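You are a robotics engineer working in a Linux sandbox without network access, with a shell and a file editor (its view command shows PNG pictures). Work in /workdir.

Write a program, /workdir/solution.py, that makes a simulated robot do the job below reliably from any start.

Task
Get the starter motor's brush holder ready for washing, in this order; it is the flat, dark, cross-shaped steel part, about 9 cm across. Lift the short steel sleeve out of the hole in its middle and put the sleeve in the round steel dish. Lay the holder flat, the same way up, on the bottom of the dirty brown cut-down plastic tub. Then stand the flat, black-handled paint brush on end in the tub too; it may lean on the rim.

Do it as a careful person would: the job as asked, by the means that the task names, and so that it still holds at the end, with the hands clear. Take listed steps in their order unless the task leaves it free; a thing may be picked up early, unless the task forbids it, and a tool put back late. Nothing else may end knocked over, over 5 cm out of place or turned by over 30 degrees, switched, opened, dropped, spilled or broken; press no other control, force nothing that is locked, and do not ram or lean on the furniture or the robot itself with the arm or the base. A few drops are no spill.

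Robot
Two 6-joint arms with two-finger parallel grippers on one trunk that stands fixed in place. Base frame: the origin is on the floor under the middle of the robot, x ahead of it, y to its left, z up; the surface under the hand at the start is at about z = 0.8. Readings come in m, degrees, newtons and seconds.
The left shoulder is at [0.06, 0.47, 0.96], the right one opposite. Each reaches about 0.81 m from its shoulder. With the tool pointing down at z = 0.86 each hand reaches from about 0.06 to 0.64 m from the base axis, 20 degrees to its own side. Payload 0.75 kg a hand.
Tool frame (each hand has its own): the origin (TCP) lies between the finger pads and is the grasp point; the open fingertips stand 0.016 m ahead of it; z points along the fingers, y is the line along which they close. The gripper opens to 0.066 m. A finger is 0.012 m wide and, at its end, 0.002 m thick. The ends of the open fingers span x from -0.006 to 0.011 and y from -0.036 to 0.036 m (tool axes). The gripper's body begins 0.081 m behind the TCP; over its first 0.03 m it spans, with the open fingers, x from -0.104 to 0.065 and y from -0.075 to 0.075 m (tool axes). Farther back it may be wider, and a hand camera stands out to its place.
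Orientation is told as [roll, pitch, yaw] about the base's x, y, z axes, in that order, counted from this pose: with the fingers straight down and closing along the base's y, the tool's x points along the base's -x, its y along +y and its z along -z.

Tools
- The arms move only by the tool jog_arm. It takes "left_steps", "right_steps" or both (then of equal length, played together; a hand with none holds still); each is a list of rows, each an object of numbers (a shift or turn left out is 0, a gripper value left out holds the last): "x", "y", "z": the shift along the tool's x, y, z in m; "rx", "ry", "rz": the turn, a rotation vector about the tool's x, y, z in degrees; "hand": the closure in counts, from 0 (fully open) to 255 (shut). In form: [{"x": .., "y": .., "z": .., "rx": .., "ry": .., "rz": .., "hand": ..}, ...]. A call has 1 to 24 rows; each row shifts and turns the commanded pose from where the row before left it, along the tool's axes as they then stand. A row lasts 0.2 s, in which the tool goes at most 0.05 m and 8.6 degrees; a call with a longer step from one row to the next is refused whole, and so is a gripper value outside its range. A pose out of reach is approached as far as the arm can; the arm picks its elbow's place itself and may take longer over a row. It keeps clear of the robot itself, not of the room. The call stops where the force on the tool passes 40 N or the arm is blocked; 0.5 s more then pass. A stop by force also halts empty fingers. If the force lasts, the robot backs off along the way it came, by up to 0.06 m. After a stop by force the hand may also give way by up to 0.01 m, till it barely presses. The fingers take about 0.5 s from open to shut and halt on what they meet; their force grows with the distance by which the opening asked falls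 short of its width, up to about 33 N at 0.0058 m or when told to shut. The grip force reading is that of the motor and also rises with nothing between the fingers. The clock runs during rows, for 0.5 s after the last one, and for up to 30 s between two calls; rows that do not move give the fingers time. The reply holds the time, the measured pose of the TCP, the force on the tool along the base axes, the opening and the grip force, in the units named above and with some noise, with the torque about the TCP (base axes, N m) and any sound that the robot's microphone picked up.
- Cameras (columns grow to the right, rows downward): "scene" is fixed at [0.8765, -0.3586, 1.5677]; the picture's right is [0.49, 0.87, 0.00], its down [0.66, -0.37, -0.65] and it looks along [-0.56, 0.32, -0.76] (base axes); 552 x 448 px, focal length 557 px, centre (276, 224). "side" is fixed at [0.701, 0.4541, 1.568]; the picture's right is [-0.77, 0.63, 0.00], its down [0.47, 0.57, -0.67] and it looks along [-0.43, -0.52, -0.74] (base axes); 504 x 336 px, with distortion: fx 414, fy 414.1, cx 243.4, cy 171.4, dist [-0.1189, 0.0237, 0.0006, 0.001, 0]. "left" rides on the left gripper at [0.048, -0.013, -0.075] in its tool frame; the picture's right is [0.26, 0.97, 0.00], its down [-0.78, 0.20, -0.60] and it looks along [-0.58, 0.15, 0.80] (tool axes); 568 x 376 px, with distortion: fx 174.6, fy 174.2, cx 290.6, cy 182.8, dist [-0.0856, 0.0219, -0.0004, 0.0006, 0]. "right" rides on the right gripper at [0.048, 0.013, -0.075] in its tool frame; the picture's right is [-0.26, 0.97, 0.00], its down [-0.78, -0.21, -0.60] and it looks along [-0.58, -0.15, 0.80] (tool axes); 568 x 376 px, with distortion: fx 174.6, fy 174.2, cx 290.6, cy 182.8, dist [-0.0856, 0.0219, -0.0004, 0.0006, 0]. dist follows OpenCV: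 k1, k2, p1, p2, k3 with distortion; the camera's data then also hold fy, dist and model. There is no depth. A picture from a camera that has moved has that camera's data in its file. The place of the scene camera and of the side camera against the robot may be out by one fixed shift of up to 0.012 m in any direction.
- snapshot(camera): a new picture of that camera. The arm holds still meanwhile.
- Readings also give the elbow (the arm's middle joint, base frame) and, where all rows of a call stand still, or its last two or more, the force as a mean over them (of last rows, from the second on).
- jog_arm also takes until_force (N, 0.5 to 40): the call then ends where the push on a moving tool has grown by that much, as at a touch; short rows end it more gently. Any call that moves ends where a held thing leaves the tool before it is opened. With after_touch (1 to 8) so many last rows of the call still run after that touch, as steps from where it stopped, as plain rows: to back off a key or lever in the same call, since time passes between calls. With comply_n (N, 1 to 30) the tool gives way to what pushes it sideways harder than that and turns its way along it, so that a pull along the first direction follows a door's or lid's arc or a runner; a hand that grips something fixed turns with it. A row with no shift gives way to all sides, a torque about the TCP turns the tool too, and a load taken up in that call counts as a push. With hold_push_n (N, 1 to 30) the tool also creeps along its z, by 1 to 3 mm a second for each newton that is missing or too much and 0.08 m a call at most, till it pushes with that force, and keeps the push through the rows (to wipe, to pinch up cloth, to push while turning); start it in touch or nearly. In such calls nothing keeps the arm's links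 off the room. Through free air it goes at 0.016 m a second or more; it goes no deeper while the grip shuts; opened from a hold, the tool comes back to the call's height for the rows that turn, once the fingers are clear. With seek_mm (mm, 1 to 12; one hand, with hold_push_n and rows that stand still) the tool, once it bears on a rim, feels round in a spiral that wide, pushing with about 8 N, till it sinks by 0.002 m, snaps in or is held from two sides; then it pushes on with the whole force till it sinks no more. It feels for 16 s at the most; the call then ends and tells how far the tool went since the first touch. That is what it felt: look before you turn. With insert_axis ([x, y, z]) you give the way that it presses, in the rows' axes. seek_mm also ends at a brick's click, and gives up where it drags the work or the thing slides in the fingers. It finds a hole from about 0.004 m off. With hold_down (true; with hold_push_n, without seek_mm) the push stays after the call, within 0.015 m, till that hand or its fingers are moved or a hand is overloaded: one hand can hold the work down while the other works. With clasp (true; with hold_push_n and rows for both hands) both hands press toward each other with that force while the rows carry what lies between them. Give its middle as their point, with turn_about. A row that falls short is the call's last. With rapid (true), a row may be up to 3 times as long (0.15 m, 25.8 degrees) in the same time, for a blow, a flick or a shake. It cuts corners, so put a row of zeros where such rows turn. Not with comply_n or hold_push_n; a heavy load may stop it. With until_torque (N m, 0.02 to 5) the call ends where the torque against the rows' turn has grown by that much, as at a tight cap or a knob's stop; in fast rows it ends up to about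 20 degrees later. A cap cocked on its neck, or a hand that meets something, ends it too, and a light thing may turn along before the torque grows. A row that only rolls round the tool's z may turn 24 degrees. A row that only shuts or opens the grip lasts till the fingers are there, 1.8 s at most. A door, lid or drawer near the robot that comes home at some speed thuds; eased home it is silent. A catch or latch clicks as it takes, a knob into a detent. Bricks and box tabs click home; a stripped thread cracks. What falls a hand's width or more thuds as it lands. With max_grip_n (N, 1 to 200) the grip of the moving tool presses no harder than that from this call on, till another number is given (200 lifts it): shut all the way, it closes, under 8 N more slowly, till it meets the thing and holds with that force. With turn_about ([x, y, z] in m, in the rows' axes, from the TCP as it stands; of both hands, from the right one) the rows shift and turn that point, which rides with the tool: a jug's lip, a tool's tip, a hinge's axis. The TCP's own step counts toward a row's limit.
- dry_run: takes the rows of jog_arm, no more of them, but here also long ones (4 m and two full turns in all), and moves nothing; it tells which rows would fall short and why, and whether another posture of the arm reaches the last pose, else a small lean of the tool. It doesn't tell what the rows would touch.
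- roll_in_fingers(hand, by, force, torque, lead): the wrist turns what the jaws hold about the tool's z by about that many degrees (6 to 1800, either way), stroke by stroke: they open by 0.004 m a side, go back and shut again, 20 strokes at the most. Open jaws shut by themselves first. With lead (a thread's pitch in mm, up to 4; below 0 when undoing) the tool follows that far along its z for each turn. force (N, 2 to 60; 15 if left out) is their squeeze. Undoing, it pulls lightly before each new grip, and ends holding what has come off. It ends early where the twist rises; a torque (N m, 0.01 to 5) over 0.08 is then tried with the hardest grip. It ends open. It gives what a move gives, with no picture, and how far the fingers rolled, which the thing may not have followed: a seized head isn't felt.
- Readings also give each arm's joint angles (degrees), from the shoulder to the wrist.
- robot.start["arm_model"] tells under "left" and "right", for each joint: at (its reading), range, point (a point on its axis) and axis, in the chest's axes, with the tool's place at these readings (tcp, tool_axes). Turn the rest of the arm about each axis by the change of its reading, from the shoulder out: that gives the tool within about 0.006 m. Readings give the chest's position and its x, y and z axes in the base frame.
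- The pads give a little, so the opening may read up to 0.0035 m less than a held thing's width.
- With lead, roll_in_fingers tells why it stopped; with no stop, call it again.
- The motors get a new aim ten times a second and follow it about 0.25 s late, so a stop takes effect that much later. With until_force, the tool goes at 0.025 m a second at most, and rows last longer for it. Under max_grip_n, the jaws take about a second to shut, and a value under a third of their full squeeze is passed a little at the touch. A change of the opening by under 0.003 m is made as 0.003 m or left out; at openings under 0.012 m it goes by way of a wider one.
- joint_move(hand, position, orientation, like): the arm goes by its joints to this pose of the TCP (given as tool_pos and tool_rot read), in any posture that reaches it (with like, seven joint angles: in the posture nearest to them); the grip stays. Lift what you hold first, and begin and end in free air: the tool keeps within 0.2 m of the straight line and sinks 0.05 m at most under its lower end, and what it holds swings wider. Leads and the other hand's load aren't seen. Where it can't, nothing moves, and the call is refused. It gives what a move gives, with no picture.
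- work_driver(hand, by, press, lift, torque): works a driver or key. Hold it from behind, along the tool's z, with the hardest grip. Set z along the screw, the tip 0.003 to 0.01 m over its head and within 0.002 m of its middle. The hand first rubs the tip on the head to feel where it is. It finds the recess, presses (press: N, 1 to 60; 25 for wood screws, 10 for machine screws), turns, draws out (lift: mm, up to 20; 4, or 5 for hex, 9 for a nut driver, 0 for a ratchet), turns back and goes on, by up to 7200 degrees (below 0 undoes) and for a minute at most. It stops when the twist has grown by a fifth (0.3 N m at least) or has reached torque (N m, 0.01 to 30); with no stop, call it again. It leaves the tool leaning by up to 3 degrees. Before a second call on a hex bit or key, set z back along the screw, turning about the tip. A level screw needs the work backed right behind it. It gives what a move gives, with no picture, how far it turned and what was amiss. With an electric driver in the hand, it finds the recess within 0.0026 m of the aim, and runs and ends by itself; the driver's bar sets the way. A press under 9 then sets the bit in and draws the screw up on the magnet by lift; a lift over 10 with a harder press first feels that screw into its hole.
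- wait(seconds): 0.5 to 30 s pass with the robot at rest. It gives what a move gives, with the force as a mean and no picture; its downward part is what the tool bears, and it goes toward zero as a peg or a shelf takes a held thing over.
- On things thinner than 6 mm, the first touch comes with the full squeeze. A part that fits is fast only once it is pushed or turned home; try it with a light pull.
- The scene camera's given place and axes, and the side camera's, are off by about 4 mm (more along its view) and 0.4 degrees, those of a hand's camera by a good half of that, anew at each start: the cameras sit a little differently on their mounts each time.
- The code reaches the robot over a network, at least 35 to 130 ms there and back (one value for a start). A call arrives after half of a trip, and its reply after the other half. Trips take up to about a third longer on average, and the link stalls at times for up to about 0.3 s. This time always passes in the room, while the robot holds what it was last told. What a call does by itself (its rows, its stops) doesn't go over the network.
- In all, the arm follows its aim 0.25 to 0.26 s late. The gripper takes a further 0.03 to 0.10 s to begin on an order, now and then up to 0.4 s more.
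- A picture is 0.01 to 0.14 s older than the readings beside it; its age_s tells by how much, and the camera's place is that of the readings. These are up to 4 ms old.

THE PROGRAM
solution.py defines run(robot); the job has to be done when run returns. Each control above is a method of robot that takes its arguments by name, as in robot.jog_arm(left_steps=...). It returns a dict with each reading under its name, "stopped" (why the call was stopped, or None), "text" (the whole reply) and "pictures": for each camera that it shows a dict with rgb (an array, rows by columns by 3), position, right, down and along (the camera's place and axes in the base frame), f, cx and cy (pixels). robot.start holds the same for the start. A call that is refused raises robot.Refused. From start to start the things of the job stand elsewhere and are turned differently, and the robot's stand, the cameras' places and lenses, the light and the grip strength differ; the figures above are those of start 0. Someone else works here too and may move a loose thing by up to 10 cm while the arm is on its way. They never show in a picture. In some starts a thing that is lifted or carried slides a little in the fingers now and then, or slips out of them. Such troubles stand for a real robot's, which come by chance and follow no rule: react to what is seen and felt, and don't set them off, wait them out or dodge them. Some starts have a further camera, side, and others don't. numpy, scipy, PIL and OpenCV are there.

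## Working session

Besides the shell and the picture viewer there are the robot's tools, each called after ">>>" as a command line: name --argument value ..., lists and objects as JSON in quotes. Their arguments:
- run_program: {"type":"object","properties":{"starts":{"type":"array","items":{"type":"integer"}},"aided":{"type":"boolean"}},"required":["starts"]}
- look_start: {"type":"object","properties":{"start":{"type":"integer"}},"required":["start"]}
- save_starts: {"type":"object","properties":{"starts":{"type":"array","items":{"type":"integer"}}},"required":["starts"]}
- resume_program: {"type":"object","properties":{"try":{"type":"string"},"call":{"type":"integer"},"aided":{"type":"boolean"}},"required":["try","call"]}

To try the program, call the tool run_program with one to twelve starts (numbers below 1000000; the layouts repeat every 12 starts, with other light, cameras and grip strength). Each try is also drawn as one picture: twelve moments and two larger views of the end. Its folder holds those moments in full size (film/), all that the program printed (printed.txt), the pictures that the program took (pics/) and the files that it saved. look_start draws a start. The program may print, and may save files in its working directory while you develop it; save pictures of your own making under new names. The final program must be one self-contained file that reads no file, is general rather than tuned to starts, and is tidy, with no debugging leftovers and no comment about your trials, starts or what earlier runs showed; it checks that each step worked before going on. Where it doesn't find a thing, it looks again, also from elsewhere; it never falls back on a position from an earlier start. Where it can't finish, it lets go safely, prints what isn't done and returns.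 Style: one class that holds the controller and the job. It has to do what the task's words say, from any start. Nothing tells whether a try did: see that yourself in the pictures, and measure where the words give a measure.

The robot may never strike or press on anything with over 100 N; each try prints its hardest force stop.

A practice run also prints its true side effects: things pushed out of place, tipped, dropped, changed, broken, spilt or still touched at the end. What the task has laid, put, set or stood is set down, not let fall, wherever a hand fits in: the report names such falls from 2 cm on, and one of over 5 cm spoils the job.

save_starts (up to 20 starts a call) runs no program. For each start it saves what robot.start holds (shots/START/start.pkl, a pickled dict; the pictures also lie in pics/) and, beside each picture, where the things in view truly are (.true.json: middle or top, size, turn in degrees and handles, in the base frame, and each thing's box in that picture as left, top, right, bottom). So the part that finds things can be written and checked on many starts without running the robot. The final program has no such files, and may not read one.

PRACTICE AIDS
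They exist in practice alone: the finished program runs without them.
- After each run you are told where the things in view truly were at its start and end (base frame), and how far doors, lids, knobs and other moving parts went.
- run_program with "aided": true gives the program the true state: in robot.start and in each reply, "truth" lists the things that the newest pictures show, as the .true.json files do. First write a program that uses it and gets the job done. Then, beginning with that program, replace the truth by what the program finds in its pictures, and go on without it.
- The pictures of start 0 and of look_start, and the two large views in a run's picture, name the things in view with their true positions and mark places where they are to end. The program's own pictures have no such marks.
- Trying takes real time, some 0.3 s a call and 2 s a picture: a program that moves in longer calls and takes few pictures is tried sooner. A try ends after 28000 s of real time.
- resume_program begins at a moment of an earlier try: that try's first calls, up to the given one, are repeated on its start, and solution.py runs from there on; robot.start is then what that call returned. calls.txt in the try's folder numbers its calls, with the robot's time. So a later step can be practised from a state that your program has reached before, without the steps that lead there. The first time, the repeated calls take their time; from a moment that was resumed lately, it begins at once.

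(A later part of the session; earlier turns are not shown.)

```bash
cd /workdir && cat src/60_job.py
```

```text
    # ---------------------------------------------------------------- handling

    def pick(self, name, prospects):
        """Close in on a thing, looking again at each stage, then grip it and lift it."""
        mark = self.mark(name)
        cost, arm, side, grasp = self.best_grasp(self.resting(mark), prospects)
        if cost > HOPELESS:
            raise Setback(f"neither hand can get at the {name}")
        self.places[mark] = self.resting(mark) @ turn("z", side)
        self.bring(arm, self.places[mark] @ grasp.stages[0], opening=grasp.opening)
        self.track(arm, mark)
        for stage, pace, leeway in zip(grasp.stages[1:], (0.012, 0.006), (0.04, 0.016)):
            self.straight(arm, self.places[mark] @ stage, pace)
            self.track(arm, mark, leeway)
        place = self.places[mark].copy()
        place[2, 3] = max(place[2, 3], TABLE - 0.007)       # a thing seen lower than this is seen wrongly
        deeper = 0.006 * (slope(place) > LEANING)           # there is room under a thing that leans
        self.straight(arm, place @ shift(z=-deeper) @ grasp.pose, 0.003, touching=True)
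        self.fingers(arm, 0, max_grip_n=25)
        if abs(self.width(arm) - grasp.width) > 0.003:
            self.lost.add(mark)
            self.fingers(arm, min(self.width(arm) + 0.008, grasp.opening))
            raise Setback(f"the fingers missed the {name}")
        self.places[name] = place
        self.load = SimpleNamespace(name=name, arm=arm, grasp=grasp, pose=np.linalg.inv(grasp.pose),
                                    flat=getattr(grasp, "flat", grasp.pose))
        self.carry(shift(z=0.03) @ place @ shift(x=0.03 * min(place[2, 0], 0)), 0.004, touching=True)
        if mark != name:
            self.check_left_behind(mark)
        self.rise(arm)

    def mark(self, name):
        """What is looked at to find a thing: until it is taken out, the sleeve goes with the holder."""
        return "holder" if name == "sleeve" and name not in self.places else name

    def check_left_behind(self, name):
        """It is a setback if a thing has come up with what was lifted out of it; both are then set back."""
        load, place = self.load, self.places[name]
        fits = self.find_near(self.look(load.arm.name), name, place, (0, 0.01, 0.02, 0.03))
        if fits and fits[0].quality > LIKELY and between(place, fits[0].pose)[2] > 0.012:
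            self.carry(place, 0.003, touching=True)
            self.release(load.grasp.opening)
            del self.places[load.name]
            raise Setback(f"the {name} came up with the {load.name}")

    def check_load(self):
        """It is a setback if the fingers have closed farther than the held thing would let them."""
        load = self.load
        if self.width(load.arm) < load.grasp.width - 0.004:
            self.load = None
            self.places[load.name] = level(self.hand(load.arm) @ load.pose)
            self.lost.add(load.name)
            raise Setback(f"the {load.name} slipped out of the fingers")

    def carry(self, pose, pace=None, **options):
        """Take the held thing to a pose: by a swing, or straight at a given pace."""
        arm, goal = self.load.arm, pose @ np.linalg.inv(self.load.pose)
        if pace:
            self.straight(arm, goal, pace, **options)
        else:
            self.bring(arm, goal)
        self.check_load()

    def height_over(self, pose):
        """How far the held thing is above a pose."""
        return (self.hand(self.load.arm) @ self.load.pose - pose)[2, 3]

    def touch_down(self, pose):
        """Lower the held thing to a pose till it is borne; gives that pose at the height that was felt."""
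        for depth in (0.005, 0.01, 0.015):
            self.carry(shift(z=-depth) @ pose, 0.003, touching=True)
            height = self.height_over(pose)
            if height + depth > 0.003:
                break
        return shift(z=height) @ pose

    def release(self, opening):
        load, self.load = self.load, None
        self.places[load.name] = self.hand(load.arm) @ load.pose
        self.lost.add(load.name)
        self.fingers(load.arm, opening)

    def set_aside(self, prospects=()):
        """Set the held thing down on a free part of the bench, where it can be taken in a better grasp."""
        arm, flat, name = self.load.arm, self.load.flat, self.load.name
        stance, options = TIPPING if name == "upturned holder" else np.eye(4), []
        for crowding, spot in self.free_spots(name) or [(0, level(self.places[name]))]:
            poses = [spot @ shift(z=z) @ stance @ flat for z in (0, 0.06)]
            travel = np.abs(self.inverse(arm, poses[1]) - self.joints(arm)).max()
            detour = (travel / 100) ** 2 + 3 * apart(spot, self.places[name])
            options.append((crowding + self.strain(arm, poses) + detour, spot))
        options.sort(key=lambda option: option[0])
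        wanted = [prospect for prospect in prospects if prospect[2] < 1]
        if wanted:
            options = [(cost + self.best_grasp(spot, wanted)[0], spot) for cost, spot in options[:80]]
        down = min(options, key=lambda option: option[0])[1] @ shift(z=-0.004) @ stance
        # A brush that droops in the fingers comes down on its foot first, and the bench turns it back.
        droop = (down @ FOOT - down @ flat @ self.load.pose @ FOOT)[:3, 3]
        stages = [shift(*droop) @ down, down] if droop[2] > 0.005 else [down]
        self.bring(arm, shift(z=0.064) @ stages[0] @ flat)
        self.load.pose = np.linalg.inv(flat)
        for stage in stages:
            self.carry(stage, 0.004, touching=True)
        self.release(self.load.grasp.opening)
        self.lost.discard(name)
        self.rise(arm)

    # ---------------------------------------------------------------- the sleeve

    @staticmethod
    def sleeve_grasps():
        """Across the sleeve, with the fingers in two of the holder's open channels."""
        return [SimpleNamespace(pose=shift(z=0.008) @ pointing(tilt, roll), sides=range(0, 360, 90),
                                stages=[shift(z=z) @ pointing(tilt, roll) for z in (0.09, 0.04, 0.024)],
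                                opening=0.046, width=0.0297, bother=((tilt - 20) / 25) ** 2 + roll / 600)
                for tilt in (10, 20, 28, 36) for roll in (0, 180)]

    @staticmethod
    def sleeve_ways(grasp):
        """Straight down into the middle of the dish, with the hand on any side."""
        heights = (0.07, 0.028, DISH.floor - 0.002)
        return [(0, [turn("z", yaw) @ shift(z=z) for z in heights]) for yaw in range(0, 360, 20)]

    def place_sleeve(self, way):
        arm, grasp = self.load.arm, self.load.grasp
        self.carry(self.places["dish"] @ way[0])
        self.track(arm, "dish")
        self.carry(self.places["dish"] @ way[1], 0.01)
        self.track(arm, "dish")
        dish = self.places["dish"]
        self.carry(dish @ way[2], 0.004, touching=True)
        self.release(grasp.opening)
        self.straight(arm, dish @ way[0] @ shift(z=0.01) @ grasp.pose, 0.01)

    # ---------------------------------------------------------------- the holder

    @staticmethod
    def holder_grasps():
        """Across the channel that lies ahead of the hand, with the finger tips down on the plate."""
        return [SimpleNamespace(pose=shift(0.028, 0, 0.002) @ pointing(tilt, roll), sides=range(0, 360, 90),
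                                stages=[shift(0.028 - back * (roll > 0), 0, z) @ pointing(tilt, roll)
                                        for back, z in ((0.04, 0.095), (0.03, 0.05), (0.005, 0.024))],
                                opening=0.034, width=0.0166, bother=((tilt - 27) / 20) ** 2, tilt=tilt, roll=roll)
                for tilt in (20, 26, 30) for roll in (0, 180)]

    @staticmethod
    def holder_ways(grasp):
        """Down through the tub's mouth with the fingers in its middle; the camera has to be on top."""
        if not grasp.roll or grasp.tilt < 25:
            return []
        stages = ((-0.03, 0.1), (-0.006, 0.08), (0, 0.035), (0.007, 0.014), (0.01, -0.002))
        return [(0, [turn("z", yaw) @ shift(x, 0, TUB.floor + z) for x, z in stages]) for yaw in range(-90, 91, 5)]

    def place_holder(self, way):
        arm, grasp = self.load.arm, self.load.grasp
        self.carry(self.places["tub"] @ way[0])
        self.track(arm, "tub")
        self.carry(self.places["tub"] @ way[1], 0.008)
        self.track(arm, "tub")
        tub = self.places["tub"]
        for pose, pace in zip(way[2:], (0.008, 0.005, 0.003)):
            self.carry(tub @ pose, pace, touching=pace < 0.008)
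        self.release(0.024)
        self.straight(arm, tub @ way[-1] @ shift(z=0.03) @ grasp.pose, 0.005, touching=True)
        self.straight(arm, tub @ way[1] @ shift(z=0.02) @ grasp.pose, 0.01)
        self.straight(arm, tub @ way[0] @ shift(z=0.01) @ grasp.pose, 0.01)

    def turn_over(self):
        """Take the upturned holder by the end of one arm, from outside, and tip it back over the opposite one."""
        stages = [shift(-0.04, 0, z) @ pointing(33, 180) for z in (0.09, 0.045, 0.022)]
        grasp = SimpleNamespace(pose=shift(-0.032, 0, 0.003) @ pointing(33, 180), sides=range(0, 360, 90),
                                stages=stages, opening=0.044, width=0.0166, bother=0)
        self.pick("upturned holder", [(arm, grasp, 0) for arm in self.arms.values()])
        self.set_aside()
        self.places["holder"] = level(self.places.pop("upturned holder"))
        raise Setback("the holder had to be turned over")

    @staticmethod
    def lies_flat(pose):
        return abs(pose[2, 3] - TUB.floor) < 0.012 and slope(pose) < 10

    # ---------------------------------------------------------------- the brush

    def brush_grasps(self):
        """Across the handle, close to the head. A brush that leans may also be taken from so far
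        behind that it has to turn in the fingers, to the grasp flat, before it can be laid down."""
        slants, up = [*product((-15, 8, 17, 26, 35), (0, 180)), (48, 0)], np.array([0, 0, 1])
        if not self.load and slope(self.places["brush"]) > LEANING:
            slants, up = [*slants, (55, 180), (70, 180), (85, 180)], self.places["brush"][2, :3]
        return [SimpleNamespace(pose=GRIP @ pointing(tilt, roll), sides=[0], tilt=tilt, roll=roll,
                                flat=GRIP @ pointing(min(tilt, 35) if roll else tilt, roll),
                                stages=[shift(*z * up) @ shift(ahead if roll else -ahead) @ GRIP @ pointing(tilt, roll)
                                        for ahead, z in ((0.03, 0.124), (0.02, 0.054), (0, 0.02))],
                                opening=0.04, width=0.0132, bother=((tilt - 34) / 25) ** 2)
                for tilt, roll in slants]

    def cramp(self, azimuth):
        """How ill the tub's side in this direction suits the brush's foot, which needs room between
        the wall and the holder, and should come to rest against two of the holder's arms."""
        holder = turn("z", -azimuth) @ self.inside["holder"]
        corners = np.vstack([apply(holder @ turn("z", side), grid(HOLDER.outer, (-HOLDER.half, HOLDER.half), 0))
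                             for side in range(0, 360, 90)])
        room = FOOT_LIMIT - corners[np.abs(corners[:, 1]) < BRUSH.width / 2 + 0.008, 0].max()
        return (max(0.02 - room, 0) / 0.005) ** 2 + ((bearing(holder[:2, 0]) % 90 - 45) / 33) ** 4

    def brush_ways(self, grasp):
        """Bristles down along the wall to the floor, then across to the holder, which keeps them from
        sliding, till the brush leans toward the rim. It must not touch the rim, or the tub would tip.
        To see the tub and the brush, the camera has to be on the bristles' side, with the fingers aslant."""
        if not grasp.roll or not 20 < grasp.tilt < 52:
            return []
        dip = min(grasp.tilt - 43, 5)
        poses = [standing(*stage) for stage in ((0.025, 0.1, dip), (0.025, 0.03, dip), (0.046, 0.024, -5),
                                                (0.045, 0, -5), (0.016, 0, -5), (0.011, 0, 4))]

        def outside(out, aside, height, tilt):
            return shift(out, aside, height) @ turn("z", 180) @ pointing(tilt) @ np.linalg.inv(grasp.pose)

        ways = [[outside(0.07, aside, 0.23, 42), *poses, outside(0.155, 0, 0.19, 60)] for aside in (-0.085, 0.085)]
        return [(self.cramp(azimuth), [turn("z", azimuth) @ pose for pose in way])
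                for way in ways for azimuth in range(0, 360, 10) if self.cramp(azimuth) < HOPELESS]

    def tub_around(self, view, depth=0.006):
        """Look for the tub in which the held brush stands, down to a depth under its foot.
        The tub's last place holds if it is not seen there."""
        guess, foot = self.places["tub"], view.hand @ self.load.pose @ FOOT
        guess = guess @ shift(z=between(guess, foot)[2] - TUB.floor)
        for fit in self.find_near(view, "tub", guess, np.arange(-depth, 0.007, 0.003)):
            if fit.quality > LIKELY and -0.01 < between(fit.pose, foot)[2] - TUB.floor < depth + 0.004:
                self.places["tub"] = fit.pose
                break
        return self.places["tub"]

    def set_foot(self, above, below):
        """Lower the brush between the tub's wall and the holder, and farther out if it is seen to have
        come down on the holder. Gives the tub's place at the height that was felt."""
        for out in (0, 0.008, 0.016):
            self.carry(self.places["tub"] @ above @ shift(z=out), 0.003, touching=True)
            borne = self.touch_down(self.places["tub"] @ below @ shift(z=out))
            self.carry(shift(z=0.004) @ borne, 0.003, touching=True)
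            lift, view = self.height_over(borne), self.look(self.load.arm.name)
            self.measure_seat(view)
            tub = self.tub_around(view, 0.021)
            height = between(tub, view.hand @ self.load.pose @ FOOT)[2] - TUB.floor - lift
            if height < 0.55 * HOLDER.height:
                return tub @ shift(z=height)
        raise Setback("the brush came down on the holder")

    def lean_out(self, pose):
        """Tilt the brush about its foot till the grip is seen over the tub's rim. That tells its true
        lean, however it sits in the fingers: less could let it fall back, more would tip the tub."""
        arm = self.load.arm
        self.carry(pose, 0.003, touching=True)
        for leeway in (0.006, 0.006, 0.004, 0, 0, 0):       # steering it sideways for longer would drag the tub
            brush, tub = self.hand(arm) @ self.load.pose, self.tub_around(self.look(arm.name))
            aside = between(brush, tub @ shift(z=TUB.height))[1]
            lack = GRIP_OUT - np.hypot(*between(tub, brush @ shift(y=aside) @ GRIP)[:2])
            if abs(lack) < 0.002 and (abs(aside) < 0.005 or not leeway):
                return
            tilt = turn("y", np.clip(np.degrees(lack / apart(FOOT, GRIP)), -5, 5))
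            pose = pose @ shift(y=np.clip(aside, -leeway, leeway)) @ FOOT @ tilt @ np.linalg.inv(FOOT)
            self.carry(pose, 0.003, touching=True)

    def place_brush(self, way):
        arm, grasp = self.load.arm, self.load.grasp
        beside, over, inside, at_wall, by_wall, by_holder, leaning, clear = way
        self.carry(self.places["tub"] @ beside)
        self.track(arm, "tub")
        self.carry(self.places["tub"] @ over, 0.012)
        self.carry(self.places["tub"] @ inside, 0.008)
        self.track(arm, "tub")
        tub = self.set_foot(at_wall, by_wall)
        for height in (0.002, -0.002):
            self.carry(tub @ shift(z=height) @ by_holder, 0.003, touching=True)
        if self.height_over(tub @ by_holder) > 0.006:
            raise Setback("the brush rode up on the holder")
        self.lean_out(tub @ shift(z=0.002) @ leaning)
        self.release(grasp.opening)
        self.straight(arm, self.hand(arm) @ shift(z=-0.06), 0.008)
        self.straight(arm, tub @ clear @ grasp.pose, 0.01)

    @staticmethod
    def stands_up(pose):
        return -pose[2, 0] > np.cos(np.radians(STEEPEST)) and pose[2, 3] > 0.46 * BRUSH.length

    # ---------------------------------------------------------------- the job

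    def is_placed(self, step, arm=None):
        """Look whether a thing is in its place: with the hand that put it there, then from other sides."""
        name, cup, sightings = step.name, CUPS[step.goal], []
        height, elevation, span = step.outlook
        point = apply(level(self.places[step.goal]), (0, 0, height))
        for view in chain([self.look(arm.name)] if arm else [], self.glances(point, elevation, span, 3)):
            if self.sight(view, step.goal):
                place = self.places[step.goal]
                self.hide_wall(view, place, cup)
                fits = step.find(view, name, place, cup)
                for fit in fits:        # the cup stands level, whatever the arm's readings say
                    fit.pose = level(place) @ np.linalg.inv(place) @ fit.pose
                sightings += fits
                if self.accept(name, fits, LIKELY):
                    self.inside[name] = np.linalg.inv(level(place)) @ self.places[name]
                    if step.is_right(self.inside[name]):
                        return True
        self.accept(name, sightings, LIKELY)        # it is taken anew from where it was seen best
        return False

    def attempt(self, step):
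        """One try at a step, from whatever state the tries before it have left."""
        if self.load:
            self.check_load()
        for arm in self.arms.values():
            self.rise(arm)
        self.locate(step.goal)
        if not self.load:
            if step.name in self.lost and step.name in self.places and self.is_placed(step):
                return
            self.locate(self.mark(step.name))
            if self.mark(step.name) in self.lost:       # the holder was found, but upside down
                self.turn_over()
        prospects = self.prospects(step)
        if not self.load:
            self.pick(step.name, prospects)
        arm, grasp = self.load.arm, self.load.grasp
        if not any(other is arm and choice is grasp and onward < DETOUR for other, choice, onward in prospects):
            self.set_aside(prospects)
            raise Setback(f"the {step.name} has to be taken in another grasp")
        step.place(self.best_way(arm, step, grasp)[1])
        if not self.is_placed(step, arm):
            raise Setback(f"the {step.name} was not seen in its place")

    def achieve(self, action, *arguments):
        """Try something till it works, and tell if it did."""
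        for _ in range(ATTEMPTS):
            try:
                action(*arguments)
                return True
            except Setback as setback:
                print(f"Setback: {setback}.")
        return False

    def withdraw(self):
        """Set down what is still held, and take both hands clear."""
        for arm in self.arms.values():
            self.rise(arm)
        if self.load:
            self.set_aside()
        for arm in self.arms.values():
            self.park(arm)

    def work(self):
        """Find the things, take the steps in their order, and tell what could not be done."""
        start = self.robot.start["pictures"]
        for arm in self.arms.values():
            self.calibrate(arm, start[arm.name])
        views = [self.make_view(camera, start[camera]) for camera in self.cameras]
        for name in ("dish", "tub", "holder", "brush"):
            self.survey(views, name)
        steps = [Step("sleeve", "dish", self.sleeve_grasps, self.sleeve_ways, self.place_sleeve,
                      (0.02, 70, 0.2), self.find_lying, lambda pose: True),
                 Step("holder", "tub", self.holder_grasps, self.holder_ways, self.place_holder,
                      (0.04, 72, 0.17), self.find_lying, self.lies_flat),
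                 Step("brush", "tub", self.brush_grasps, self.brush_ways, self.place_brush,
                      (0.1, 35, 0.26), self.find_standing, self.stands_up)]
        while steps and self.achieve(self.attempt, steps[0]):
            steps.pop(0)
        self.achieve(self.withdraw)
        for step in steps:
            print(f"Not done: the {step.name} is not in its place in the {step.goal}.")


def run(robot):
    WashJob(robot).work()
```

```bash
cd /workdir && cat src/30_vision.py
```

```text
    # ---------------------------------------------------------------- vision

    @staticmethod
    def make_shapes():
        """The edges of each thing; its origin lies in the middle of what it stands on, or in its grip."""
        side, end, top = HOLDER.half - HOLDER.wall / 2, HOLDER.outer - HOLDER.wall / 2, HOLDER.height
        box = np.vstack([line((0.018, y, top), (end - 0.002, y, top), 8, HOLDER.wall) for y in (-side, side)]
                        + [line((end, 0.002 - side, top), (end, side - 0.002, top), 6, HOLDER.wall)])
        plate = ring(HOLDER.plate, top, 48)
        underside = [ring(HOLDER.hole, top, 36), plate[np.abs(plate[:, :2]).min(1) > HOLDER.half + 0.002]]
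        tab = np.vstack([line((HOLDER.plate, y, top), (end, y, top), 2) for y in (-HOLDER.half, HOLDER.half)]
                        + [line((HOLDER.outer, -0.006, top), (HOLDER.outer, 0.006, top), 4)])
        outline = [((-0.098, 0.0058), (-0.089, 0.007), 3), ((-0.084, 0.0073), (-0.028, 0.0058), 14),
                   ((-0.024, 0.0069), (0, 0.0185), 8), ((0.005, 0.0197), (0.012, 0.02), 3),
                   ((0.017, 0.021), (0.0515, 0.021), 10)]
        flanks = [line((a[0], s * a[1], 0.011), (b[0], s * b[1], 0.011), count)
                  for a, b, count in outline for s in (-1, 1)]
        ends = [line((x, -half, 0.011), (x, half, 0.011), count)
                for x, half, count in ((-0.0998, 0.003, 3), (0.0151, 0.018, 10), (0.0535, 0.018, 6))]
        # From close by, the bead round the brush's ferrule shows as a bright strip.
        close_ends = [line((-0.0984, -0.003, 0.011), (-0.0984, 0.003, 0.011), 6),
                      line((0.0157, -0.016, 0.013), (0.0157, 0.016, 0.013), 8, 0.002)]
        return {
            "holder": np.vstack([placed(turn("z", angle), box) for angle in (0, 90, 180, 270)]),
            "upturned holder": np.vstack(underside + [placed(turn("z", angle), tab) for angle in (0, 90, 180, 270)]),
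            "sleeve": ring(SLEEVE.radius - SLEEVE.wall / 2, SLEEVE.height, 36, SLEEVE.wall),
            "tub": ring(TUB.radius, TUB.height, 90, 0.0016),
            "dish": np.vstack([ring(DISH.radius, DISH.height, 70), ring(DISH.floor_radius, DISH.floor, 50)]),
            "brush": np.vstack(flanks + ends),
            "held brush": placed(np.linalg.inv(GRIP), np.vstack(flanks + close_ends)),
        }

    @staticmethod
    def finger_edges(opening):
        """The edges of both fingers that their own camera sees."""
        edges = []
        for s in (-1, 1):
            def inner(x, lean, back):
                return x + lean * back, s * (opening / 2 + 0.1033 * back), -back

            def outer(back):
                return 0.0048 + 0.205 * back, s * (opening / 2 + 0.0024 + 0.429 * back), -back

            edges += [line(inner(-0.005, -0.363, 0.003), inner(-0.005, -0.363, 0.06), 20),
                      line(inner(-0.003, 0, 0), inner(0.003, 0, 0), 5),
                      line(inner(0.005, 0.193, 0.008), inner(0.005, 0.193, 0.045), 12),
                      line(outer(0.003), outer(0.036), 14),
                      line(inner(0.0052, -0.367, 0.026), inner(0.0052, -0.367, 0.057), 10),
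                      line(inner(-0.0047, 0.195, 0.026), inner(-0.0047, 0.195, 0.047), 10)]
        return np.vstack(edges)

    @staticmethod
    def finger_corners(opening, s):
        """Sections of one finger from its tip to its root, four corners each."""
        sections = ((0, -0.005, 0.005, 0.0024), (0.05, -0.0235, 0.015, 0.024), (0.058, -0.026, 0.0235, 0.027),
                    (0.064, -0.028, 0.026, 0.028), (0.072, -0.029, 0.024, 0.028), (0.09, -0.023, 0.019, 0.028))
        return np.array([[(x, s * (opening / 2 + y), -back) for x in (rear, front) for y in (0.1033 * back, thick)]
                         for back, rear, front, thick in sections])

    @staticmethod
    def camera_pose(picture):
        pose = shift(*picture["position"])
        axes = np.array([picture[key] for key in ("right", "down", "along")], float).T
        pose[:3, :3] = Rotation.from_matrix(axes).as_matrix()
        return pose

    def make_view(self, camera, picture):
        """A picture with its camera's pose and lens, and a mask of what the fingers leave free."""
        rgb = np.asarray(picture["rgb"], np.float32)
        view = SimpleNamespace(
            pose=self.camera_pose(picture), image=np.sqrt(rgb + 4), free=np.ones(rgb.shape[:2], np.uint8),
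            focal=np.array([picture["f"], picture.get("fy", picture["f"])]),
            centre=np.array([picture["cx"], picture["cy"]]) - 0.5,
            lens=np.array(picture.get("dist", np.zeros(5)), float), hand=None)
        if camera in SIDE:
            arm = self.arms[camera]
            view.hand = view.pose @ np.linalg.inv(arm.given_mount)
            view.pose = view.hand @ arm.mount
            for s in (-1, 1):
                corners = self.finger_corners(self.width(arm), s)
                for near, far in zip(corners, corners[1:]):
                    self.hide(view, apply(view.hand, np.linspace(near, far, 6).reshape(-1, 3)))
            view.free[-len(rgb) // 4:] = 0
        view.free[[0, -1]] = view.free[:, [0, -1]] = 0
        view.free = cv2.erode(view.free, np.ones((5, 5), np.uint8))
        return view

    def hide(self, view, points):
        """Mask what lies behind the hull of these points."""
        pixels, ahead = self.project(view, points)
        if ahead.sum() > 2:
            cv2.fillConvexPoly(view.free, cv2.convexHull(pixels[ahead].round().astype(np.int32)), 0)

    def look(self, camera):
        return self.make_view(camera, self.call(self.robot.snapshot, camera=camera)["pictures"][camera])

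    @staticmethod
    def project(view, points):
        """The pixels of points, and which of the points lie within the lens's field."""
        local = (points - view.pose[:3, 3]) @ view.pose[:3, :3]
        ahead = local[..., 2] > np.hypot(local[..., 0], local[..., 1]) / 3
        x, y = (np.where(ahead, local[..., i] / np.maximum(local[..., 2], 1e-6), 3) for i in (0, 1))
        k1, k2, p1, p2, k3 = view.lens
        r = x * x + y * y
        gain = 1 + r * (k1 + r * (k2 + r * k3))
        bent = np.stack([x * gain + 2 * p1 * x * y + p2 * (r + 2 * x * x),
                         y * gain + 2 * p2 * x * y + p1 * (r + 2 * y * y)], -1)
        return bent * view.focal + view.centre, ahead

    @staticmethod
    def sample(image, pixels, method=cv2.INTER_LINEAR):
        pixels = pixels.astype(np.float32)
        return cv2.remap(image, pixels[..., 0], pixels[..., 1], method)

    def shown(self, view, points):
        """Which points lie in the unmasked part of a view."""
        pixels, ahead = self.project(view, points)
        return ahead & (self.sample(view.free, pixels[None], cv2.INTER_NEAREST)[0] > 0)

    def grain(self, view, cells):
        """How the picture's edges run at each of a grid of points: the cosine and the sine of twice
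        their direction, which fade where there is no clear edge, and whether the point is seen."""
        pixels, ahead = self.project(view, cells)
        free = cv2.erode(self.sample(view.free, pixels, cv2.INTER_NEAREST) * ahead, np.ones((3, 3), np.uint8))
        if not free[:, 1:].any():
            return np.zeros((3, *free.shape), np.float32)
        zoom = np.median(np.linalg.norm(np.diff(pixels, axis=1), axis=-1)[free[:, 1:] > 0])
        flat = self.sample(cv2.GaussianBlur(view.image, (0, 0), max(0.5, 0.5 * zoom)), pixels)
        gx, gy = cv2.Scharr(flat, -1, 1, 0), cv2.Scharr(flat, -1, 0, 1)
        xx, yy, xy = (cv2.GaussianBlur(part.sum(-1), (0, 0), 0.9) for part in (gx * gx, gy * gy, gx * gy))
        weight = free / (xx + yy + 3 * np.median((xx + yy)[free > 0]) + 1e-6)
        return np.stack([(yy - xx) * weight, -2 * xy * weight, free]).astype(np.float32)

    def search(self, view, edges, plane, area, yaws, cell, keep=3, cover=0.7):
        """The poses on a plane at which a shape's edges run most like those in the picture.
        The score falls where less of the shape is seen than the share cover."""
        margin = int(np.hypot(edges[:, 0], edges[:, 1]).max() / cell) + 2
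        xs, ys = (np.arange(low - margin * cell, high + margin * cell, cell) for low, high in (area[:2], area[2:]))
        grains = {z: self.grain(view, apply(plane, np.stack(np.broadcast_arrays(xs[None], ys[:, None], z), -1)))
                  for z in set(edges[:, 2])}
        rows, columns = len(ys) - 2 * margin, len(xs) - 2 * margin
        best, best_yaw = np.zeros((rows, columns), np.float32), np.zeros((rows, columns))
        for yaw in yaws:
            total, count = np.zeros((2, rows, columns), np.float32)
            for (x, y, _, dx, dy, _, _), z in zip(placed(turn("z", yaw), edges), edges[:, 2]):
                row, column = margin + int(round(y / cell)), margin + int(round(x / cell))
                part = grains[z][:, row:row + rows, column:column + columns]
                total += part[0] * np.float32(dx * dx - dy * dy) + part[1] * np.float32(2 * dx * dy)
                count += part[2]
            score = total / np.maximum(count, cover * len(edges))
            best_yaw[score > best] = yaw
            best = np.maximum(best, score)
        peaks = np.argwhere((best == ndimage.maximum_filter(best, 9)) & (best > 0))
        peaks = sorted(map(tuple, peaks), key=lambda peak: -best[peak])[:keep]
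        return [(float(best[r, c]), plane @ shift(xs[margin + c], ys[margin + r]) @ turn("z", best_yaw[r, c]))
                for r, c in peaks]

    def match(self, view, edges, span):
        """For each edge sample: where it should be seen, its normal there, how far along that
        normal the picture's strongest such edge lies within span pixels, and its strength."""
        pixels = self.project(view, edges[:, :3])[0]
        along = self.project(view, edges[:, :3] + 1e-4 * edges[:, 3:6])[0] - pixels
        along /= np.linalg.norm(along, axis=1, keepdims=True) + 1e-12
        normal = along[:, ::-1] * [1, -1]
        thickness = view.focal[0] * edges[:, 6] / np.linalg.norm(edges[:, :3] - view.pose[:3, 3], axis=1)
        gap = np.where(edges[:, 6] > 0, np.maximum(1.6, 0.6 * thickness + 0.9), 0.8)[:, None]
        offsets = np.arange(-span, span + 0.01, 0.25)

        def profile(extra):
            points = pixels[:, None] + normal[:, None] * (offsets + extra)[..., None]
            return np.mean([self.sample(view.image, points + k * along[:, None], cv2.INTER_CUBIC)
                            for k in (-1.5, 0, 1.5)], axis=0)

        low, middle, high = profile(-gap), profile(0 * gap), profile(gap)
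        strip = (middle - (low + high) / 2 - 0.25 * np.abs(high - low)).mean(-1)
        step = np.sqrt(((high - low) ** 2).mean(-1))
        response = ndimage.gaussian_filter1d(np.where(edges[:, 6:] > 0, strip, step), 2, axis=1)
        index = (response * (1 - 0.4 * (offsets / span) ** 2)).argmax(1)
        return pixels, normal, offsets[index], response[np.arange(len(edges)), index]

    def refine(self, view, edges, pose, sigma, rest=None, cover=0.7):
        """Fit a shape's pose to a picture. sigma tells how far each of its six freedoms may
        plausibly lie from the pose rest. Gives the pose and the share of edges that were found."""
        rest = pose if rest is None else rest
        sigma = np.array(sigma, float)
        probes = np.diag([1e-4] * 3 + [0.05] * 3)
        for span in (4, 3, 2, 2, 1.5):
            seen = edges[self.shown(view, apply(pose, edges[:, :3]))]
            if len(seen) < 0.35 * cover * len(edges):
                return pose, 0.0
            pixels, normal, offset, strength = self.match(view, placed(pose, seen), span)
            slopes = np.array([((self.project(view, apply(pose @ nudge(probe), seen[:, :3]))[0] - pixels) * normal)
                               .sum(1) / probe.sum() for probe in probes]).T * sigma
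            trust = np.clip(strength / (np.median(strength) + 1e-6), 0.01, 1) * min(1, 40 / len(seen))
            away, step = between(rest, pose) / sigma, np.zeros(6)
            for scale in (span, span / 2, 0.6, 0.5, 0.5):
                weights = trust / (0.16 * (1 + ((offset - slopes @ step) / scale) ** 2))
                step = np.linalg.solve(slopes.T * weights @ slopes + np.eye(6), slopes.T * weights @ offset - away)
            pose = pose @ nudge(step * sigma)
        offset = self.match(view, placed(pose, seen), 4)[2]
        return pose, float((np.abs(offset) <= 1).sum() / max(len(seen), 0.85 * cover * len(edges)))

    def calibrate(self, arm, picture):
        """Find where the hand's camera sits from how it sees its own open fingers."""
        edges = self.finger_edges(self.width(arm))
        view = self.make_view(arm.name, picture)
        view.free[:] = 1
        starts = grid((-0.003, 0, 0.003), (-0.003, 0, 0.003), (-0.005, 0, 0.005))
        pose, share = max((self.refine(view, edges, view.hand @ shift(*start), [0.004] * 3 + [0.3] * 3, rest=view.hand)
                           for start in starts), key=lambda fit: fit[1])
        if share > 0.6:
            arm.mount = np.linalg.inv(pose) @ view.pose
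```

```bash
cd /workdir && cat src/40_plan.py src/50_find.py; cat dev/dbg.py; ls; ls runs* 2>/dev/null | tail -20
```

```text
    # ---------------------------------------------------------------- planning

    def hand_points(self, arm):
        """Points on the half open fingers, on their rail and on the two camera housings."""
        sections = [self.finger_corners(0.04, s) for s in (-1, 1)]
        fingers = [np.linspace(corners[:-1], corners[1:], 5).reshape(-1, 3) for corners in sections]
        plates = [grid(np.linspace(*xs, 6), np.linspace(*ys, count), -back) for xs, ys, count, back in (
            ((-0.0335, 0.0205), (-0.075, 0.075), 16, 0.092),
            ((0.0385, 0.0605), (0.002 * arm.side, 0.024 * arm.side), 3, 0.088),
            ((-0.1135, -0.0535), (-0.023, 0.023), 6, 0.124))]
        return np.vstack(fingers + plates)

    def cups(self):
        return [(self.places[name], cup) for name, cup in CUPS.items() if name in self.places]

    def resting(self, name):
        """A thing's pose, made level unless it leans."""
        place = self.places[name]
        return place if slope(place) > LEANING else level(place)

    def headroom(self, arm, pose):
        """How far a hand and its load are over the least height at which they may travel."""
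        points, laden = arm.points, self.load and self.load.arm is arm
        if laden:
            points = np.vstack([points, apply(self.load.pose, OUTLINES[self.load.name])])
        points = apply(pose, points)
        ground = np.full(len(points), 0.04)
        for place, cup in self.cups():
            beside = np.hypot(*(points - place[:3, 3])[:, :2].T) - cup.radius - 0.035
            if cup is TUB:
                beside = np.minimum(beside, place[0, 3] + cup.radius - points[:, 0])    # unknown things lie behind it
            rim = cup.height + (max(place[2, 3] - TABLE, 0) if laden else 0)
            ground = np.maximum(ground, rim + 0.024 - np.maximum(beside, 0))
        if "brush" in self.places and not self.load:
            tip = apply(self.places["brush"], (-BRUSH.length / 2, 0, 0))
            beside = np.hypot(*(points - tip)[:, :2].T) - 0.04
            ground = np.maximum(ground, tip[2] - TABLE + 0.024 - 3 * np.maximum(beside, 0))
        return (points[:, 2] - TABLE - ground).min()

    def clearance(self, arm, pose):
        """The least distance of a hand from the walls of the tub and the dish, and of its body from the table."""
        points = apply(pose, arm.points) - [0, 0, TABLE]
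        gaps = [points[arm.points[:, 2] < -0.08, 2].min()]
        for place, cup in self.cups():
            beside = np.hypot(*(points - place[:3, 3])[:, :2].T) - cup.radius
            gaps.append(np.hypot(beside, np.maximum(points[:, 2] - cup.height, 0)).min())
        return min(gaps)

    def strain(self, arm, poses, tight=False):
        """How hard a series of hand poses is: near 0 if easy, and over 1 if it asks too much of the
        arm's reach or joints or, unless it is meant to be tight, leaves too little room. Turning
        the joints far counts too, as that changes the error of their readings."""
        joints = np.array([self.inverse(arm, pose) for pose in poses])
        slack = np.minimum(joints - arm.limits[:, 0], arm.limits[:, 1] - joints)[:, [0, 1, 3, 4, 5]].min()
        room = 1 if tight else min(self.clearance(arm, pose) for pose in poses)
        parts = [(max(self.stretch(arm, pose) for pose in poses) - 0.53) / (STRETCH + 0.004 - 0.53),
                 (30 - slack) / 24, (30 - joints[:, 4].min()) / 22, (0.025 - room) / 0.02]
        return (np.maximum(parts, 0) ** 4).sum() + (np.ptp(joints, axis=0).max() / 120) ** 2

    def best_way(self, arm, step, grasp):
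        """The easiest way to put a thing in its place from this grasp, and its strain."""
        goal = level(self.places[step.goal])

        def cost(bother, way):
            poses = [goal @ pose @ grasp.pose for pose in way]
            twist = self.inverse(arm, poses[0])[5] - self.joints(arm)[5] if self.load else 0
            return bother + self.strain(arm, poses, tight=step.name == "holder") + (twist / 400) ** 2

        return min(((cost(bother, way), way) for bother, way in step.ways(grasp)),
                   key=lambda option: option[0], default=(np.inf, None))

    def prospects(self, step):
        """Each arm and grasp, the present one too, with how much harder it makes the placing than the best of them."""
        choices = list(product(self.arms.values(), step.grasps()))
        if self.load:
            choices.append((self.load.arm, self.load.grasp))
        options = [(arm, grasp, self.best_way(arm, step, grasp)[0]) for arm, grasp in choices]
        least = min(strain for _, _, strain in options)
        if least > HOPELESS:
            raise Setback(f"neither hand can get at the {step.goal}")
        return [(arm, grasp, strain - least) for arm, grasp, strain in options]

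    def best_grasp(self, place, prospects):
        """The cost, arm, side of the thing and grasp that suit both pick and place, or else the pick."""
        options = []
        for arm, grasp, onward in prospects:
            for side in grasp.sides:
                strain = self.strain(arm, [place @ turn("z", side) @ pose for pose in grasp.stages + [grasp.pose]])
                cost = strain + grasp.bother + min(onward, DETOUR) + DETOUR * (strain > BEARABLE)
                options.append((cost, arm, side, grasp))
        return min(options, key=lambda option: option[0])

    def free_spots(self, name):
        """Poses between the places where things were seen to lie, each with a cost for being crowded."""
        others = np.vstack([apply(place, OUTLINES[other]) for other, place in self.places.items() if other != name])
        points = {tuple(np.round((share * first + (1 - share) * second) / 0.03) * 0.03)
                  for first in self.bench for second in self.bench for share in (0.25, 0.5)}
        spots = [shift(*point, TABLE) @ turn("z", yaw) for point in sorted(points) for yaw in range(0, 360, 30)]
        rooms = [distance.cdist(apply(spot, OUTLINES[name])[:, :2], others[:, :2]).min() for spot in spots]
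        return [((max(0.06 - room, 0) / 0.015) ** 2, spot) for room, spot in zip(rooms, spots) if room > 0.03]

    def lookouts(self, point, elevation, span):
        """The free arms' poses from which their cameras have a point in plain view, easiest first,
        each with the bearing of the camera from the point."""
        options = []
        for arm in self.arms.values():
            if self.load and self.load.arm is arm:
                continue
            for azimuth in range(0, 360, 30):
                for roll in range(0, 360, 45):
                    pose = shift(*point) @ turn("zy", azimuth, -90 - elevation) @ shift(z=-span) \
                        @ turn("zx", roll, -18) @ np.linalg.inv(arm.mount)
                    strain = self.strain(arm, [pose])
                    if strain < 1 and self.headroom(arm, pose) > 0:
                        travel = np.abs(self.inverse(arm, pose) - self.joints(arm)).max()
                        options.append((strain + travel / 100 + arm.parked, arm, azimuth, pose))
        return [option[1:] for option in sorted(options, key=lambda option: option[0])]

    # ---------------------------------------------------------------- finding things

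    def find(self, view, name, plane, reach, yaws, cell, heights=(0,), keep=1, cover=0.7):
        """Fits of a shape around a pose, best first; their quality runs from 0 to 2."""
        area = reach if np.ndim(reach) else (-reach, reach, -reach, reach)
        lying_brush = name == "brush" and slope(plane) < LEANING       # its outline tells little about its tilt
        tilt = 0.3 if view.hand is None or lying_brush else 3
        sigma = [0.02, 0.02, 0.004 if view.hand is None else 0.008, tilt, tilt, 10]
        edges, fits = self.shapes[name], []
        for height in heights:
            for score, start in self.search(view, edges, plane @ shift(z=height), area, yaws, cell, keep, cover):
                twists = (0, -4, 4) if name == "brush" else (0,)
                pose, share = max((self.refine(view, edges, start @ turn("z", twist), sigma, cover=cover)
                                   for twist in twists), key=lambda fit: fit[1])
                fits.append(SimpleNamespace(pose=pose, quality=score + share))
        return sorted(fits, key=lambda fit: -fit.quality)

    def outside_cups(self, name, fits):
        others = [(place, cup) for place, cup in self.cups() if place is not self.places.get(name)]
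        return [fit for fit in fits if all(apart(fit.pose, place) > cup.radius for place, cup in others)]

    def glances(self, point, elevation, span, count):
        """Hand cameras' views of a point, each from another side."""
        taken = []
        for arm, azimuth, pose in self.lookouts(point, elevation, span):
            if len(taken) < count and all(abs(wrap(azimuth - other)) > 50 for other in taken):
                taken.append(azimuth)
                self.bring(arm, pose, opening=OPEN)
                yield self.look(arm.name)

    def accept(self, name, fits, least):
        """Take the best fit for a thing's place if it is good enough, else count the thing as lost."""
        best = max(fits, key=lambda fit: fit.quality, default=None)
        if not best or best.quality < least:
            self.lost.add(name)
            return False
        self.places[name] = best.pose
        self.lost.discard(name)
        return True

    def survey(self, views, name):
        """Look for a thing all over the bench in these views, and tell if it was found.
        The empty holder may have fallen and lie upside down."""
        fits = [fit for view in views
                for fit in self.find(view, name, shift(z=TABLE), BENCH, YAWS[name], 0.002, keep=4)]
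        if not self.accept(name, self.outside_cups(name, fits), SURE):
            return name == "holder" and "sleeve" in self.inside and self.survey(views, "upturned holder")
        self.places[name] = level(self.places[name])
        self.bench.append(self.places[name][:2, 3])
        return True

    def locate(self, name):
        """Find a thing if it is lost: near its last place, in all cameras, then from all over the bench."""
        def seen_around(point, count):
            return any(self.survey([view], name) for view in self.glances((*point, TABLE), 70, 0.26, count))

        if name not in self.lost or name in self.places and seen_around(self.places[name][:2, 3], 1):
            return
        for arm in self.arms.values():
            self.park(arm)
        if self.survey([self.look(camera) for camera in self.cameras], name):
            return
        if not any(seen_around((np.mean(BENCH[:2]), y), 2) for y in np.linspace(*BENCH[2:], 6)[1:-1]):
            raise Setback(f"the {name} was not found")

    def find_near(self, view, name, guess, heights):
        """Fits of a thing close to a guess, in what a held thing leaves free of a view."""
        if self.load:
            self.hide(view, apply(view.hand @ self.load.pose, OUTLINES[self.load.name]))
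        yaws = [0] if len(YAWS[name]) == 1 else range(-12, 13, 3)
        cover = np.clip(0.9 * self.shown(view, apply(guess, self.shapes[name][:, :3])).mean(), 0.3, 0.7)
        return self.find(view, name, guess, 0.03, yaws, 0.0012, heights, cover=cover)

    def sight(self, view, name):
        """Measure a thing's pose with a hand's camera, and tell if it was anywhere near its last place."""
        guess = self.places[name]
        heights = np.linspace(-0.032, 0.032, 9) if name == "tub" else (-0.006, 0, 0.006)
        fits = self.find_near(view, name, guess, heights)
        if not fits or fits[0].quality < SURE:
            fits += self.outside_cups(name, self.find(view, name, guess, 0.14, YAWS[name], 0.0018, keep=3))
        return self.accept(name, fits, LIKELY)

    def measure_seat(self, view):
        """Measure how the brush sits in the fingers: it may have slid lengthwise or swung about the grip."""
        load, edges, fits = self.load, self.shapes["held brush"], []
        for droop in range(-6, 55, 6):
            rest = view.hand @ np.linalg.inv(load.flat) @ GRIP @ turn("y", droop) @ shift(z=-0.002)
            for score, start in self.search(view, edges, rest, (-0.01, 0.01, -0.002, 0.002), [0], 0.001, 1, 0.6):
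                pose, share = self.refine(view, edges, start, [0.006, 0.001, 0.0012, 1, 5, 1], rest, 0.6)
                fits.append((score + share, pose))
        quality, grip = max(fits, key=lambda fit: fit[0], default=(0, None))
        if quality > 0.9:
            load.pose = np.linalg.inv(view.hand) @ grip @ np.linalg.inv(GRIP)

    def check_seat(self, view):
        """It is a setback if the brush has swung so far in the fingers that its way has to be planned anew."""
        self.measure_seat(view)
        load = self.load
        slide = between(np.linalg.inv(load.grasp.pose), load.pose)[4]
        if abs(slide) > SLIDE:
            changes = dict(pose=np.linalg.inv(load.pose), tilt=load.grasp.tilt + slide)
            load.grasp = SimpleNamespace(**{**vars(load.grasp), **changes})
            raise Setback("the brush has slid in the fingers")

    def track(self, arm, name, leeway=0.04):
        """Look at a thing that a hand closes in on; it is a setback if it has gone or moved far."""
        guess, view = self.places[name], self.look(arm.name)
        if self.load and self.load.name == "brush":
            self.check_seat(view)
        if not self.sight(view, name):
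            raise Setback(f"the {name} is not where it was")
        step = between(guess, self.places[name])
        if np.hypot(*step[:2]) > leeway or abs(step[5]) > 20:
            raise Setback(f"the {name} has been moved")

    def hide_wall(self, view, place, cup):
        """Mask what a cup's near wall hides."""
        rim, foot = (apply(place, ring(cup.radius, z, 32)[:, :3]) for z in (cup.height, 0))
        free = view.free.copy()
        self.hide(view, rim)
        mouth = free - view.free
        self.hide(view, np.vstack([rim, foot]))
        view.free |= mouth

    def find_lying(self, view, name, place, cup):
        """Fits of a thing on a cup's floor."""
        floor = place @ shift(z=cup.floor)
        return [fit for fit in self.find(view, name, floor, cup.floor_radius, YAWS[name], 0.0012, keep=3)
                if apart(fit.pose, floor) < cup.floor_radius - 0.01]

    def find_standing(self, view, name, place, cup):
        """Fits of the brush as it may lean on the tub's rim, with its foot on the floor or on the holder."""
        edges, area, starts = self.shapes[name], (-0.005, 0.005, -0.014, 0.014), []
        stances = [(0, lean) for lean in (8, 15, 26, 40, 52)] + [(HOLDER.height, lean) for lean in (30, 42, 50, 57)]
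        for azimuth, (height, lean), face in product(range(0, 360, 15), stances, (0, 180)):
            out = RIM_LIMIT - BRUSH.thickness / 2 - (cup.height - cup.floor - height) * np.tan(np.radians(lean))
            pose = place @ turn("z", azimuth) @ standing(out, height, lean, face)
            eye = apply(np.linalg.inv(pose), view.pose[:3, 3])
            if eye[2] > 0.45 * np.linalg.norm(eye):
                starts += self.search(view, edges, pose, area, range(-12, 13, 3), 0.0015, keep=1, cover=0.6)
        fits = [self.refine(view, edges, start, [0.002, 0.006, 0.002, 5, 4, 5], cover=0.6)
                for _, start in sorted(starts, key=lambda start: -start[0])[:12]]
        flip = shift(z=BRUSH.thickness) @ turn("x", 180)        # both faces are alike; the upper one is the top
        return [SimpleNamespace(pose=pose @ flip if pose[2, 2] < 0 else pose, quality=score + share)
                for pose, share in fits
                for score, _ in self.search(view, edges, pose, (-0.001, 0.001) * 2, [0], 0.001, keep=1, cover=0.6)]


np.set_printoptions(precision=1,suppress=True,linewidth=200)
import time as _time,pickle as _pickle
NM={'holder':'brush holder','tub':'cut-down tub','dish':'steel parts dish','brush':'paint brush','sleeve':'keeper sleeve'}
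def fmt(p): return f"{(p[:3,3]*1e3).round(1)} yaw {bearing(p[:2,0]):.1f} slope {slope(p):.1f}"
def log(*a):
    with open('log.txt','a') as f: print(*a,file=f)
class Spy:
    def __init__(s,r): s.r=r;s.start=r.start;s.Refused=r.Refused;s.n=0;s.TR={};s.t=0;s.see(r.start)
    def see(s,rep):
        s.t=rep.get('time',s.t)
        for t in rep.get('truth',[]):
            k={v:k for k,v in NM.items()}.get(t['name'])
            if not k: continue
            o=s.TR.get(k)
            if o is None or np.abs(np.subtract(o['centre'],t['centre'])).max()>.0015 or abs(o['tilt']-t['tilt'])>1 or abs(wrap(o['yaw']-t['yaw']))>3:
                s.TR[k]=t;log(f"         TRUE {k} {t['centre']} yaw {t['yaw']} tilt {t['tilt']} z {t.get('foot_top_z')}")
    def __getattr__(s,n):
        def call(**k):
            rep=getattr(s.r,n)(**k);s.n+=1;s.see(rep);return rep
        return call
class Dev(WashJob):
    VIEWS=[]
    def rep(s,arm,goal,tag):
        h=s.hand(arm);r=s.reading
        log(f"{s.robot.n:3d} {tag:8s} {arm.name[0]} t{r['time']:.0f} at {(h[:3,3]*1e3).round(0)} err {(h[:3,3]-goal[:3,3])*1e3} {between(goal,h)[3:]} q {s.joints(arm).round(0)} F {r[arm.name+'_contact_force']} w {s.width(arm)} {r['stopped'] or ''}")
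    def straight(s,arm,goal,*a,**k):
        try: super().straight(arm,goal,*a,**k)
        finally: s.rep(arm,goal,'straight')
    def swing(s,arm,goal,*a,**k):
        try: super().swing(arm,goal,*a,**k)
        finally: s.rep(arm,goal,'swing')
    def fingers(s,arm,opening,*a,**k):
        h=s.hand(arm)
        try: super().fingers(arm,opening,*a,**k)
        finally: s.rep(arm,h,f'grip {opening:.3f}')
    def look(s,camera):
        v=super().look(camera);log(f"{s.robot.n:3d} look {camera}");v.call=s.robot.n;v.camera=camera
        s.VIEWS.append({k:x for k,x in vars(v).items() if k not in('image','free')}|dict(width=s.width(s.arms[camera]) if camera in SIDE else None,places=dict(s.places),load=s.load and (s.load.name,s.load.arm.name,s.load.pose),truth=dict(s.robot.TR)))
        _pickle.dump(s.VIEWS,open('views.pkl','wb'));return v
    def find(s,view,name,plane,reach,*a,**k):
        t=_time.time();F=super().find(view,name,plane,reach,*a,**k)
        log(f"      find {name} r{reach if not np.ndim(reach) else 'all'} "+(f"{F[0].quality:.2f} {fmt(F[0].pose)} next {[round(f.quality,2) for f in F[1:] if apart(f.pose,F[0].pose)>.01][:2]}" if F else 'none')+f" {_time.time()-t:.1f}s");return F
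    def pick(s,name,P):
        m=s.mark(name);c,arm,side,g=s.best_grasp(s.resting(m),P);b=s.resting(m)@turn('z',side)
        log(f"PLAN {name} {arm.name} side {side} tilt {180-slope(g.pose):.0f} flip {int(g.pose[0,0]>0)} pick {s.strain(arm,[b@p for p in g.stages+[g.pose]]):.2f} place {min(o for a,h,o in P if a is arm and h is g):.2f}");super().pick(name,P)
    DR=[]
    def drive(s,arm,path,opening=None,touching=False,**k):
        b=s.joints(arm);super().drive(arm,path,opening,touching,**k)
        s.DR.append(dict(arm=arm.name,call=s.robot.n,before=b,path=np.array(path),aim=arm.aim.copy(),after=s.joints(arm),touching=touching,load=s.load and s.load.name,F=s.reading[arm.name+'_contact_force']));_pickle.dump(s.DR,open('drives.pkl','wb'))
    def find_standing(s,v,n,place,cup):
        F=super().find_standing(v,n,place,cup);f=max(F,key=lambda f:f.quality,default=None)
        if f: p=np.linalg.inv(place)@f.pose;log('   STANDING',f"lean {np.degrees(np.arccos(-p[2,0])):.1f} q {f.quality:.2f} centre {apply(p,(0,0,.0065))*1e3}")
        return F
    def is_placed(s,step,arm=None):
        r=super().is_placed(step,arm);log('   PLACED',step.name,r);return r
    def note(s,arm):
        T=s.robot.TR;M=np.linalg.inv(s.places['tub'])@s.hand(arm)@s.load.pose;foot=apply(M,(.0985,0,.0065));c=apply(M,(0,0,.0065));t=''
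        if 'brush' in T: t=f"| centre err {1e3*(c-np.array(T['brush']['centre'])+[*T['tub']['centre'][:2],TABLE])} lean err {slope(M)-T['brush']['tilt']:.1f}"
        log('   NOTE foot r %.1f z %.1f az %.0f lean %.1f'%(1e3*np.hypot(*foot[:2]),1e3*foot[2]-4,bearing(foot),slope(M)-90),t)
    def track(s,arm,name,*a):
        super().track(arm,name,*a)
        if s.load and s.load.name=='brush': s.note(arm)
    def carry(s,pose,pace=None,**k):
        super().carry(pose,pace,**k)
        if s.load.name=='brush' and pace==.003: s.note(s.load.arm)
    def set_foot(s,*a):
        r=super().set_foot(*a);log('   FOOT felt over seen %.1f'%(1e3*between(s.places['tub'],r)[2]));return r
    def measure_seat(s,view):
        p=s.load.pose;super().measure_seat(view);log('   MEASURED' if p is not s.load.pose else '   UNSEEN',between(np.linalg.inv(s.load.flat)@GRIP,s.load.pose@GRIP)*[1e3,1e3,1e3,1,1,1])
    def tub_around(s,view,*a):
        before=s.places['tub'];r=super().tub_around(view,*a);brush=view.hand@s.load.pose
        if 'brush' in s.robot.TR:
            tub=r
            T=s.robot.TR;b=T['brush'];g=between(tub,s.hand(s.load.arm))[:3];y=np.radians(b['yaw']);h=abs(np.cos(np.radians(b['tilt'])))
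            top=np.array([-np.cos(y)*h,-np.sin(y)*h,np.sqrt(1-h*h)]);c=np.array(b['centre'])-[*T['tub']['centre'][:2],TABLE];tg=c+.04*top;f=c-.0985*top;u=tg[:2]/np.hypot(*tg[:2])
            a=between(brush,tub@shift(z=TUB.height))[1];ta=-(c-.025*top)[:2]@brush[:2,1]
            log(f"   GRIP {'ok' if r is not before else 'LOST'} seen {1e3*np.hypot(*g[:2]):.0f}/{1e3*g[2]:.0f}a{1e3*a:.0f} true {1e3*np.hypot(*tg[:2]):.0f}/{1e3*tg[2]:.0f}a{1e3*ta:.0f} L{np.degrees(np.arcsin(top[:2]@u)):.0f} f{1e3*f[:2]@u:.0f} z{1e3*(b['foot_top_z'][0]-.804):.0f} t{T['tub']['tilt']}")
        return r
    def attempt(s,step):
        log('ATTEMPT',step.name)
        try: super().attempt(step)
        except Setback as e: log('SETBACK',e);raise
    def calibrate(s,arm,p):
        super().calibrate(arm,p);log('cal',arm.name,between(arm.given_mount,arm.mount)*[1e3,1e3,1e3,1,1,1])
def run(robot):
    s=Dev(Spy(robot));s.work();s.look('scene')
_cs=WashJob.check_seat
def _check_seat(s,view):
    try: _cs(s,view)
    finally: log('   SEAT tilt %.0f'%s.load.grasp.tilt,(between(s.load.flat,s.load.grasp.pose)*[1e3,1e3,1e3,1,1,1]))
Dev.check_seat=_check_seat
dev
pics
runs
shots
solution.py
src
start0
062_start186
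062_start187
062_start188
062_start189
062_start190
062_start191
062_start192
062_start193
062_start194
062_start195
063_start100
063_start101
063_start102
063_start103
063_start104
063_start105
063_start106
063_start107
063_start108
063_start109
```

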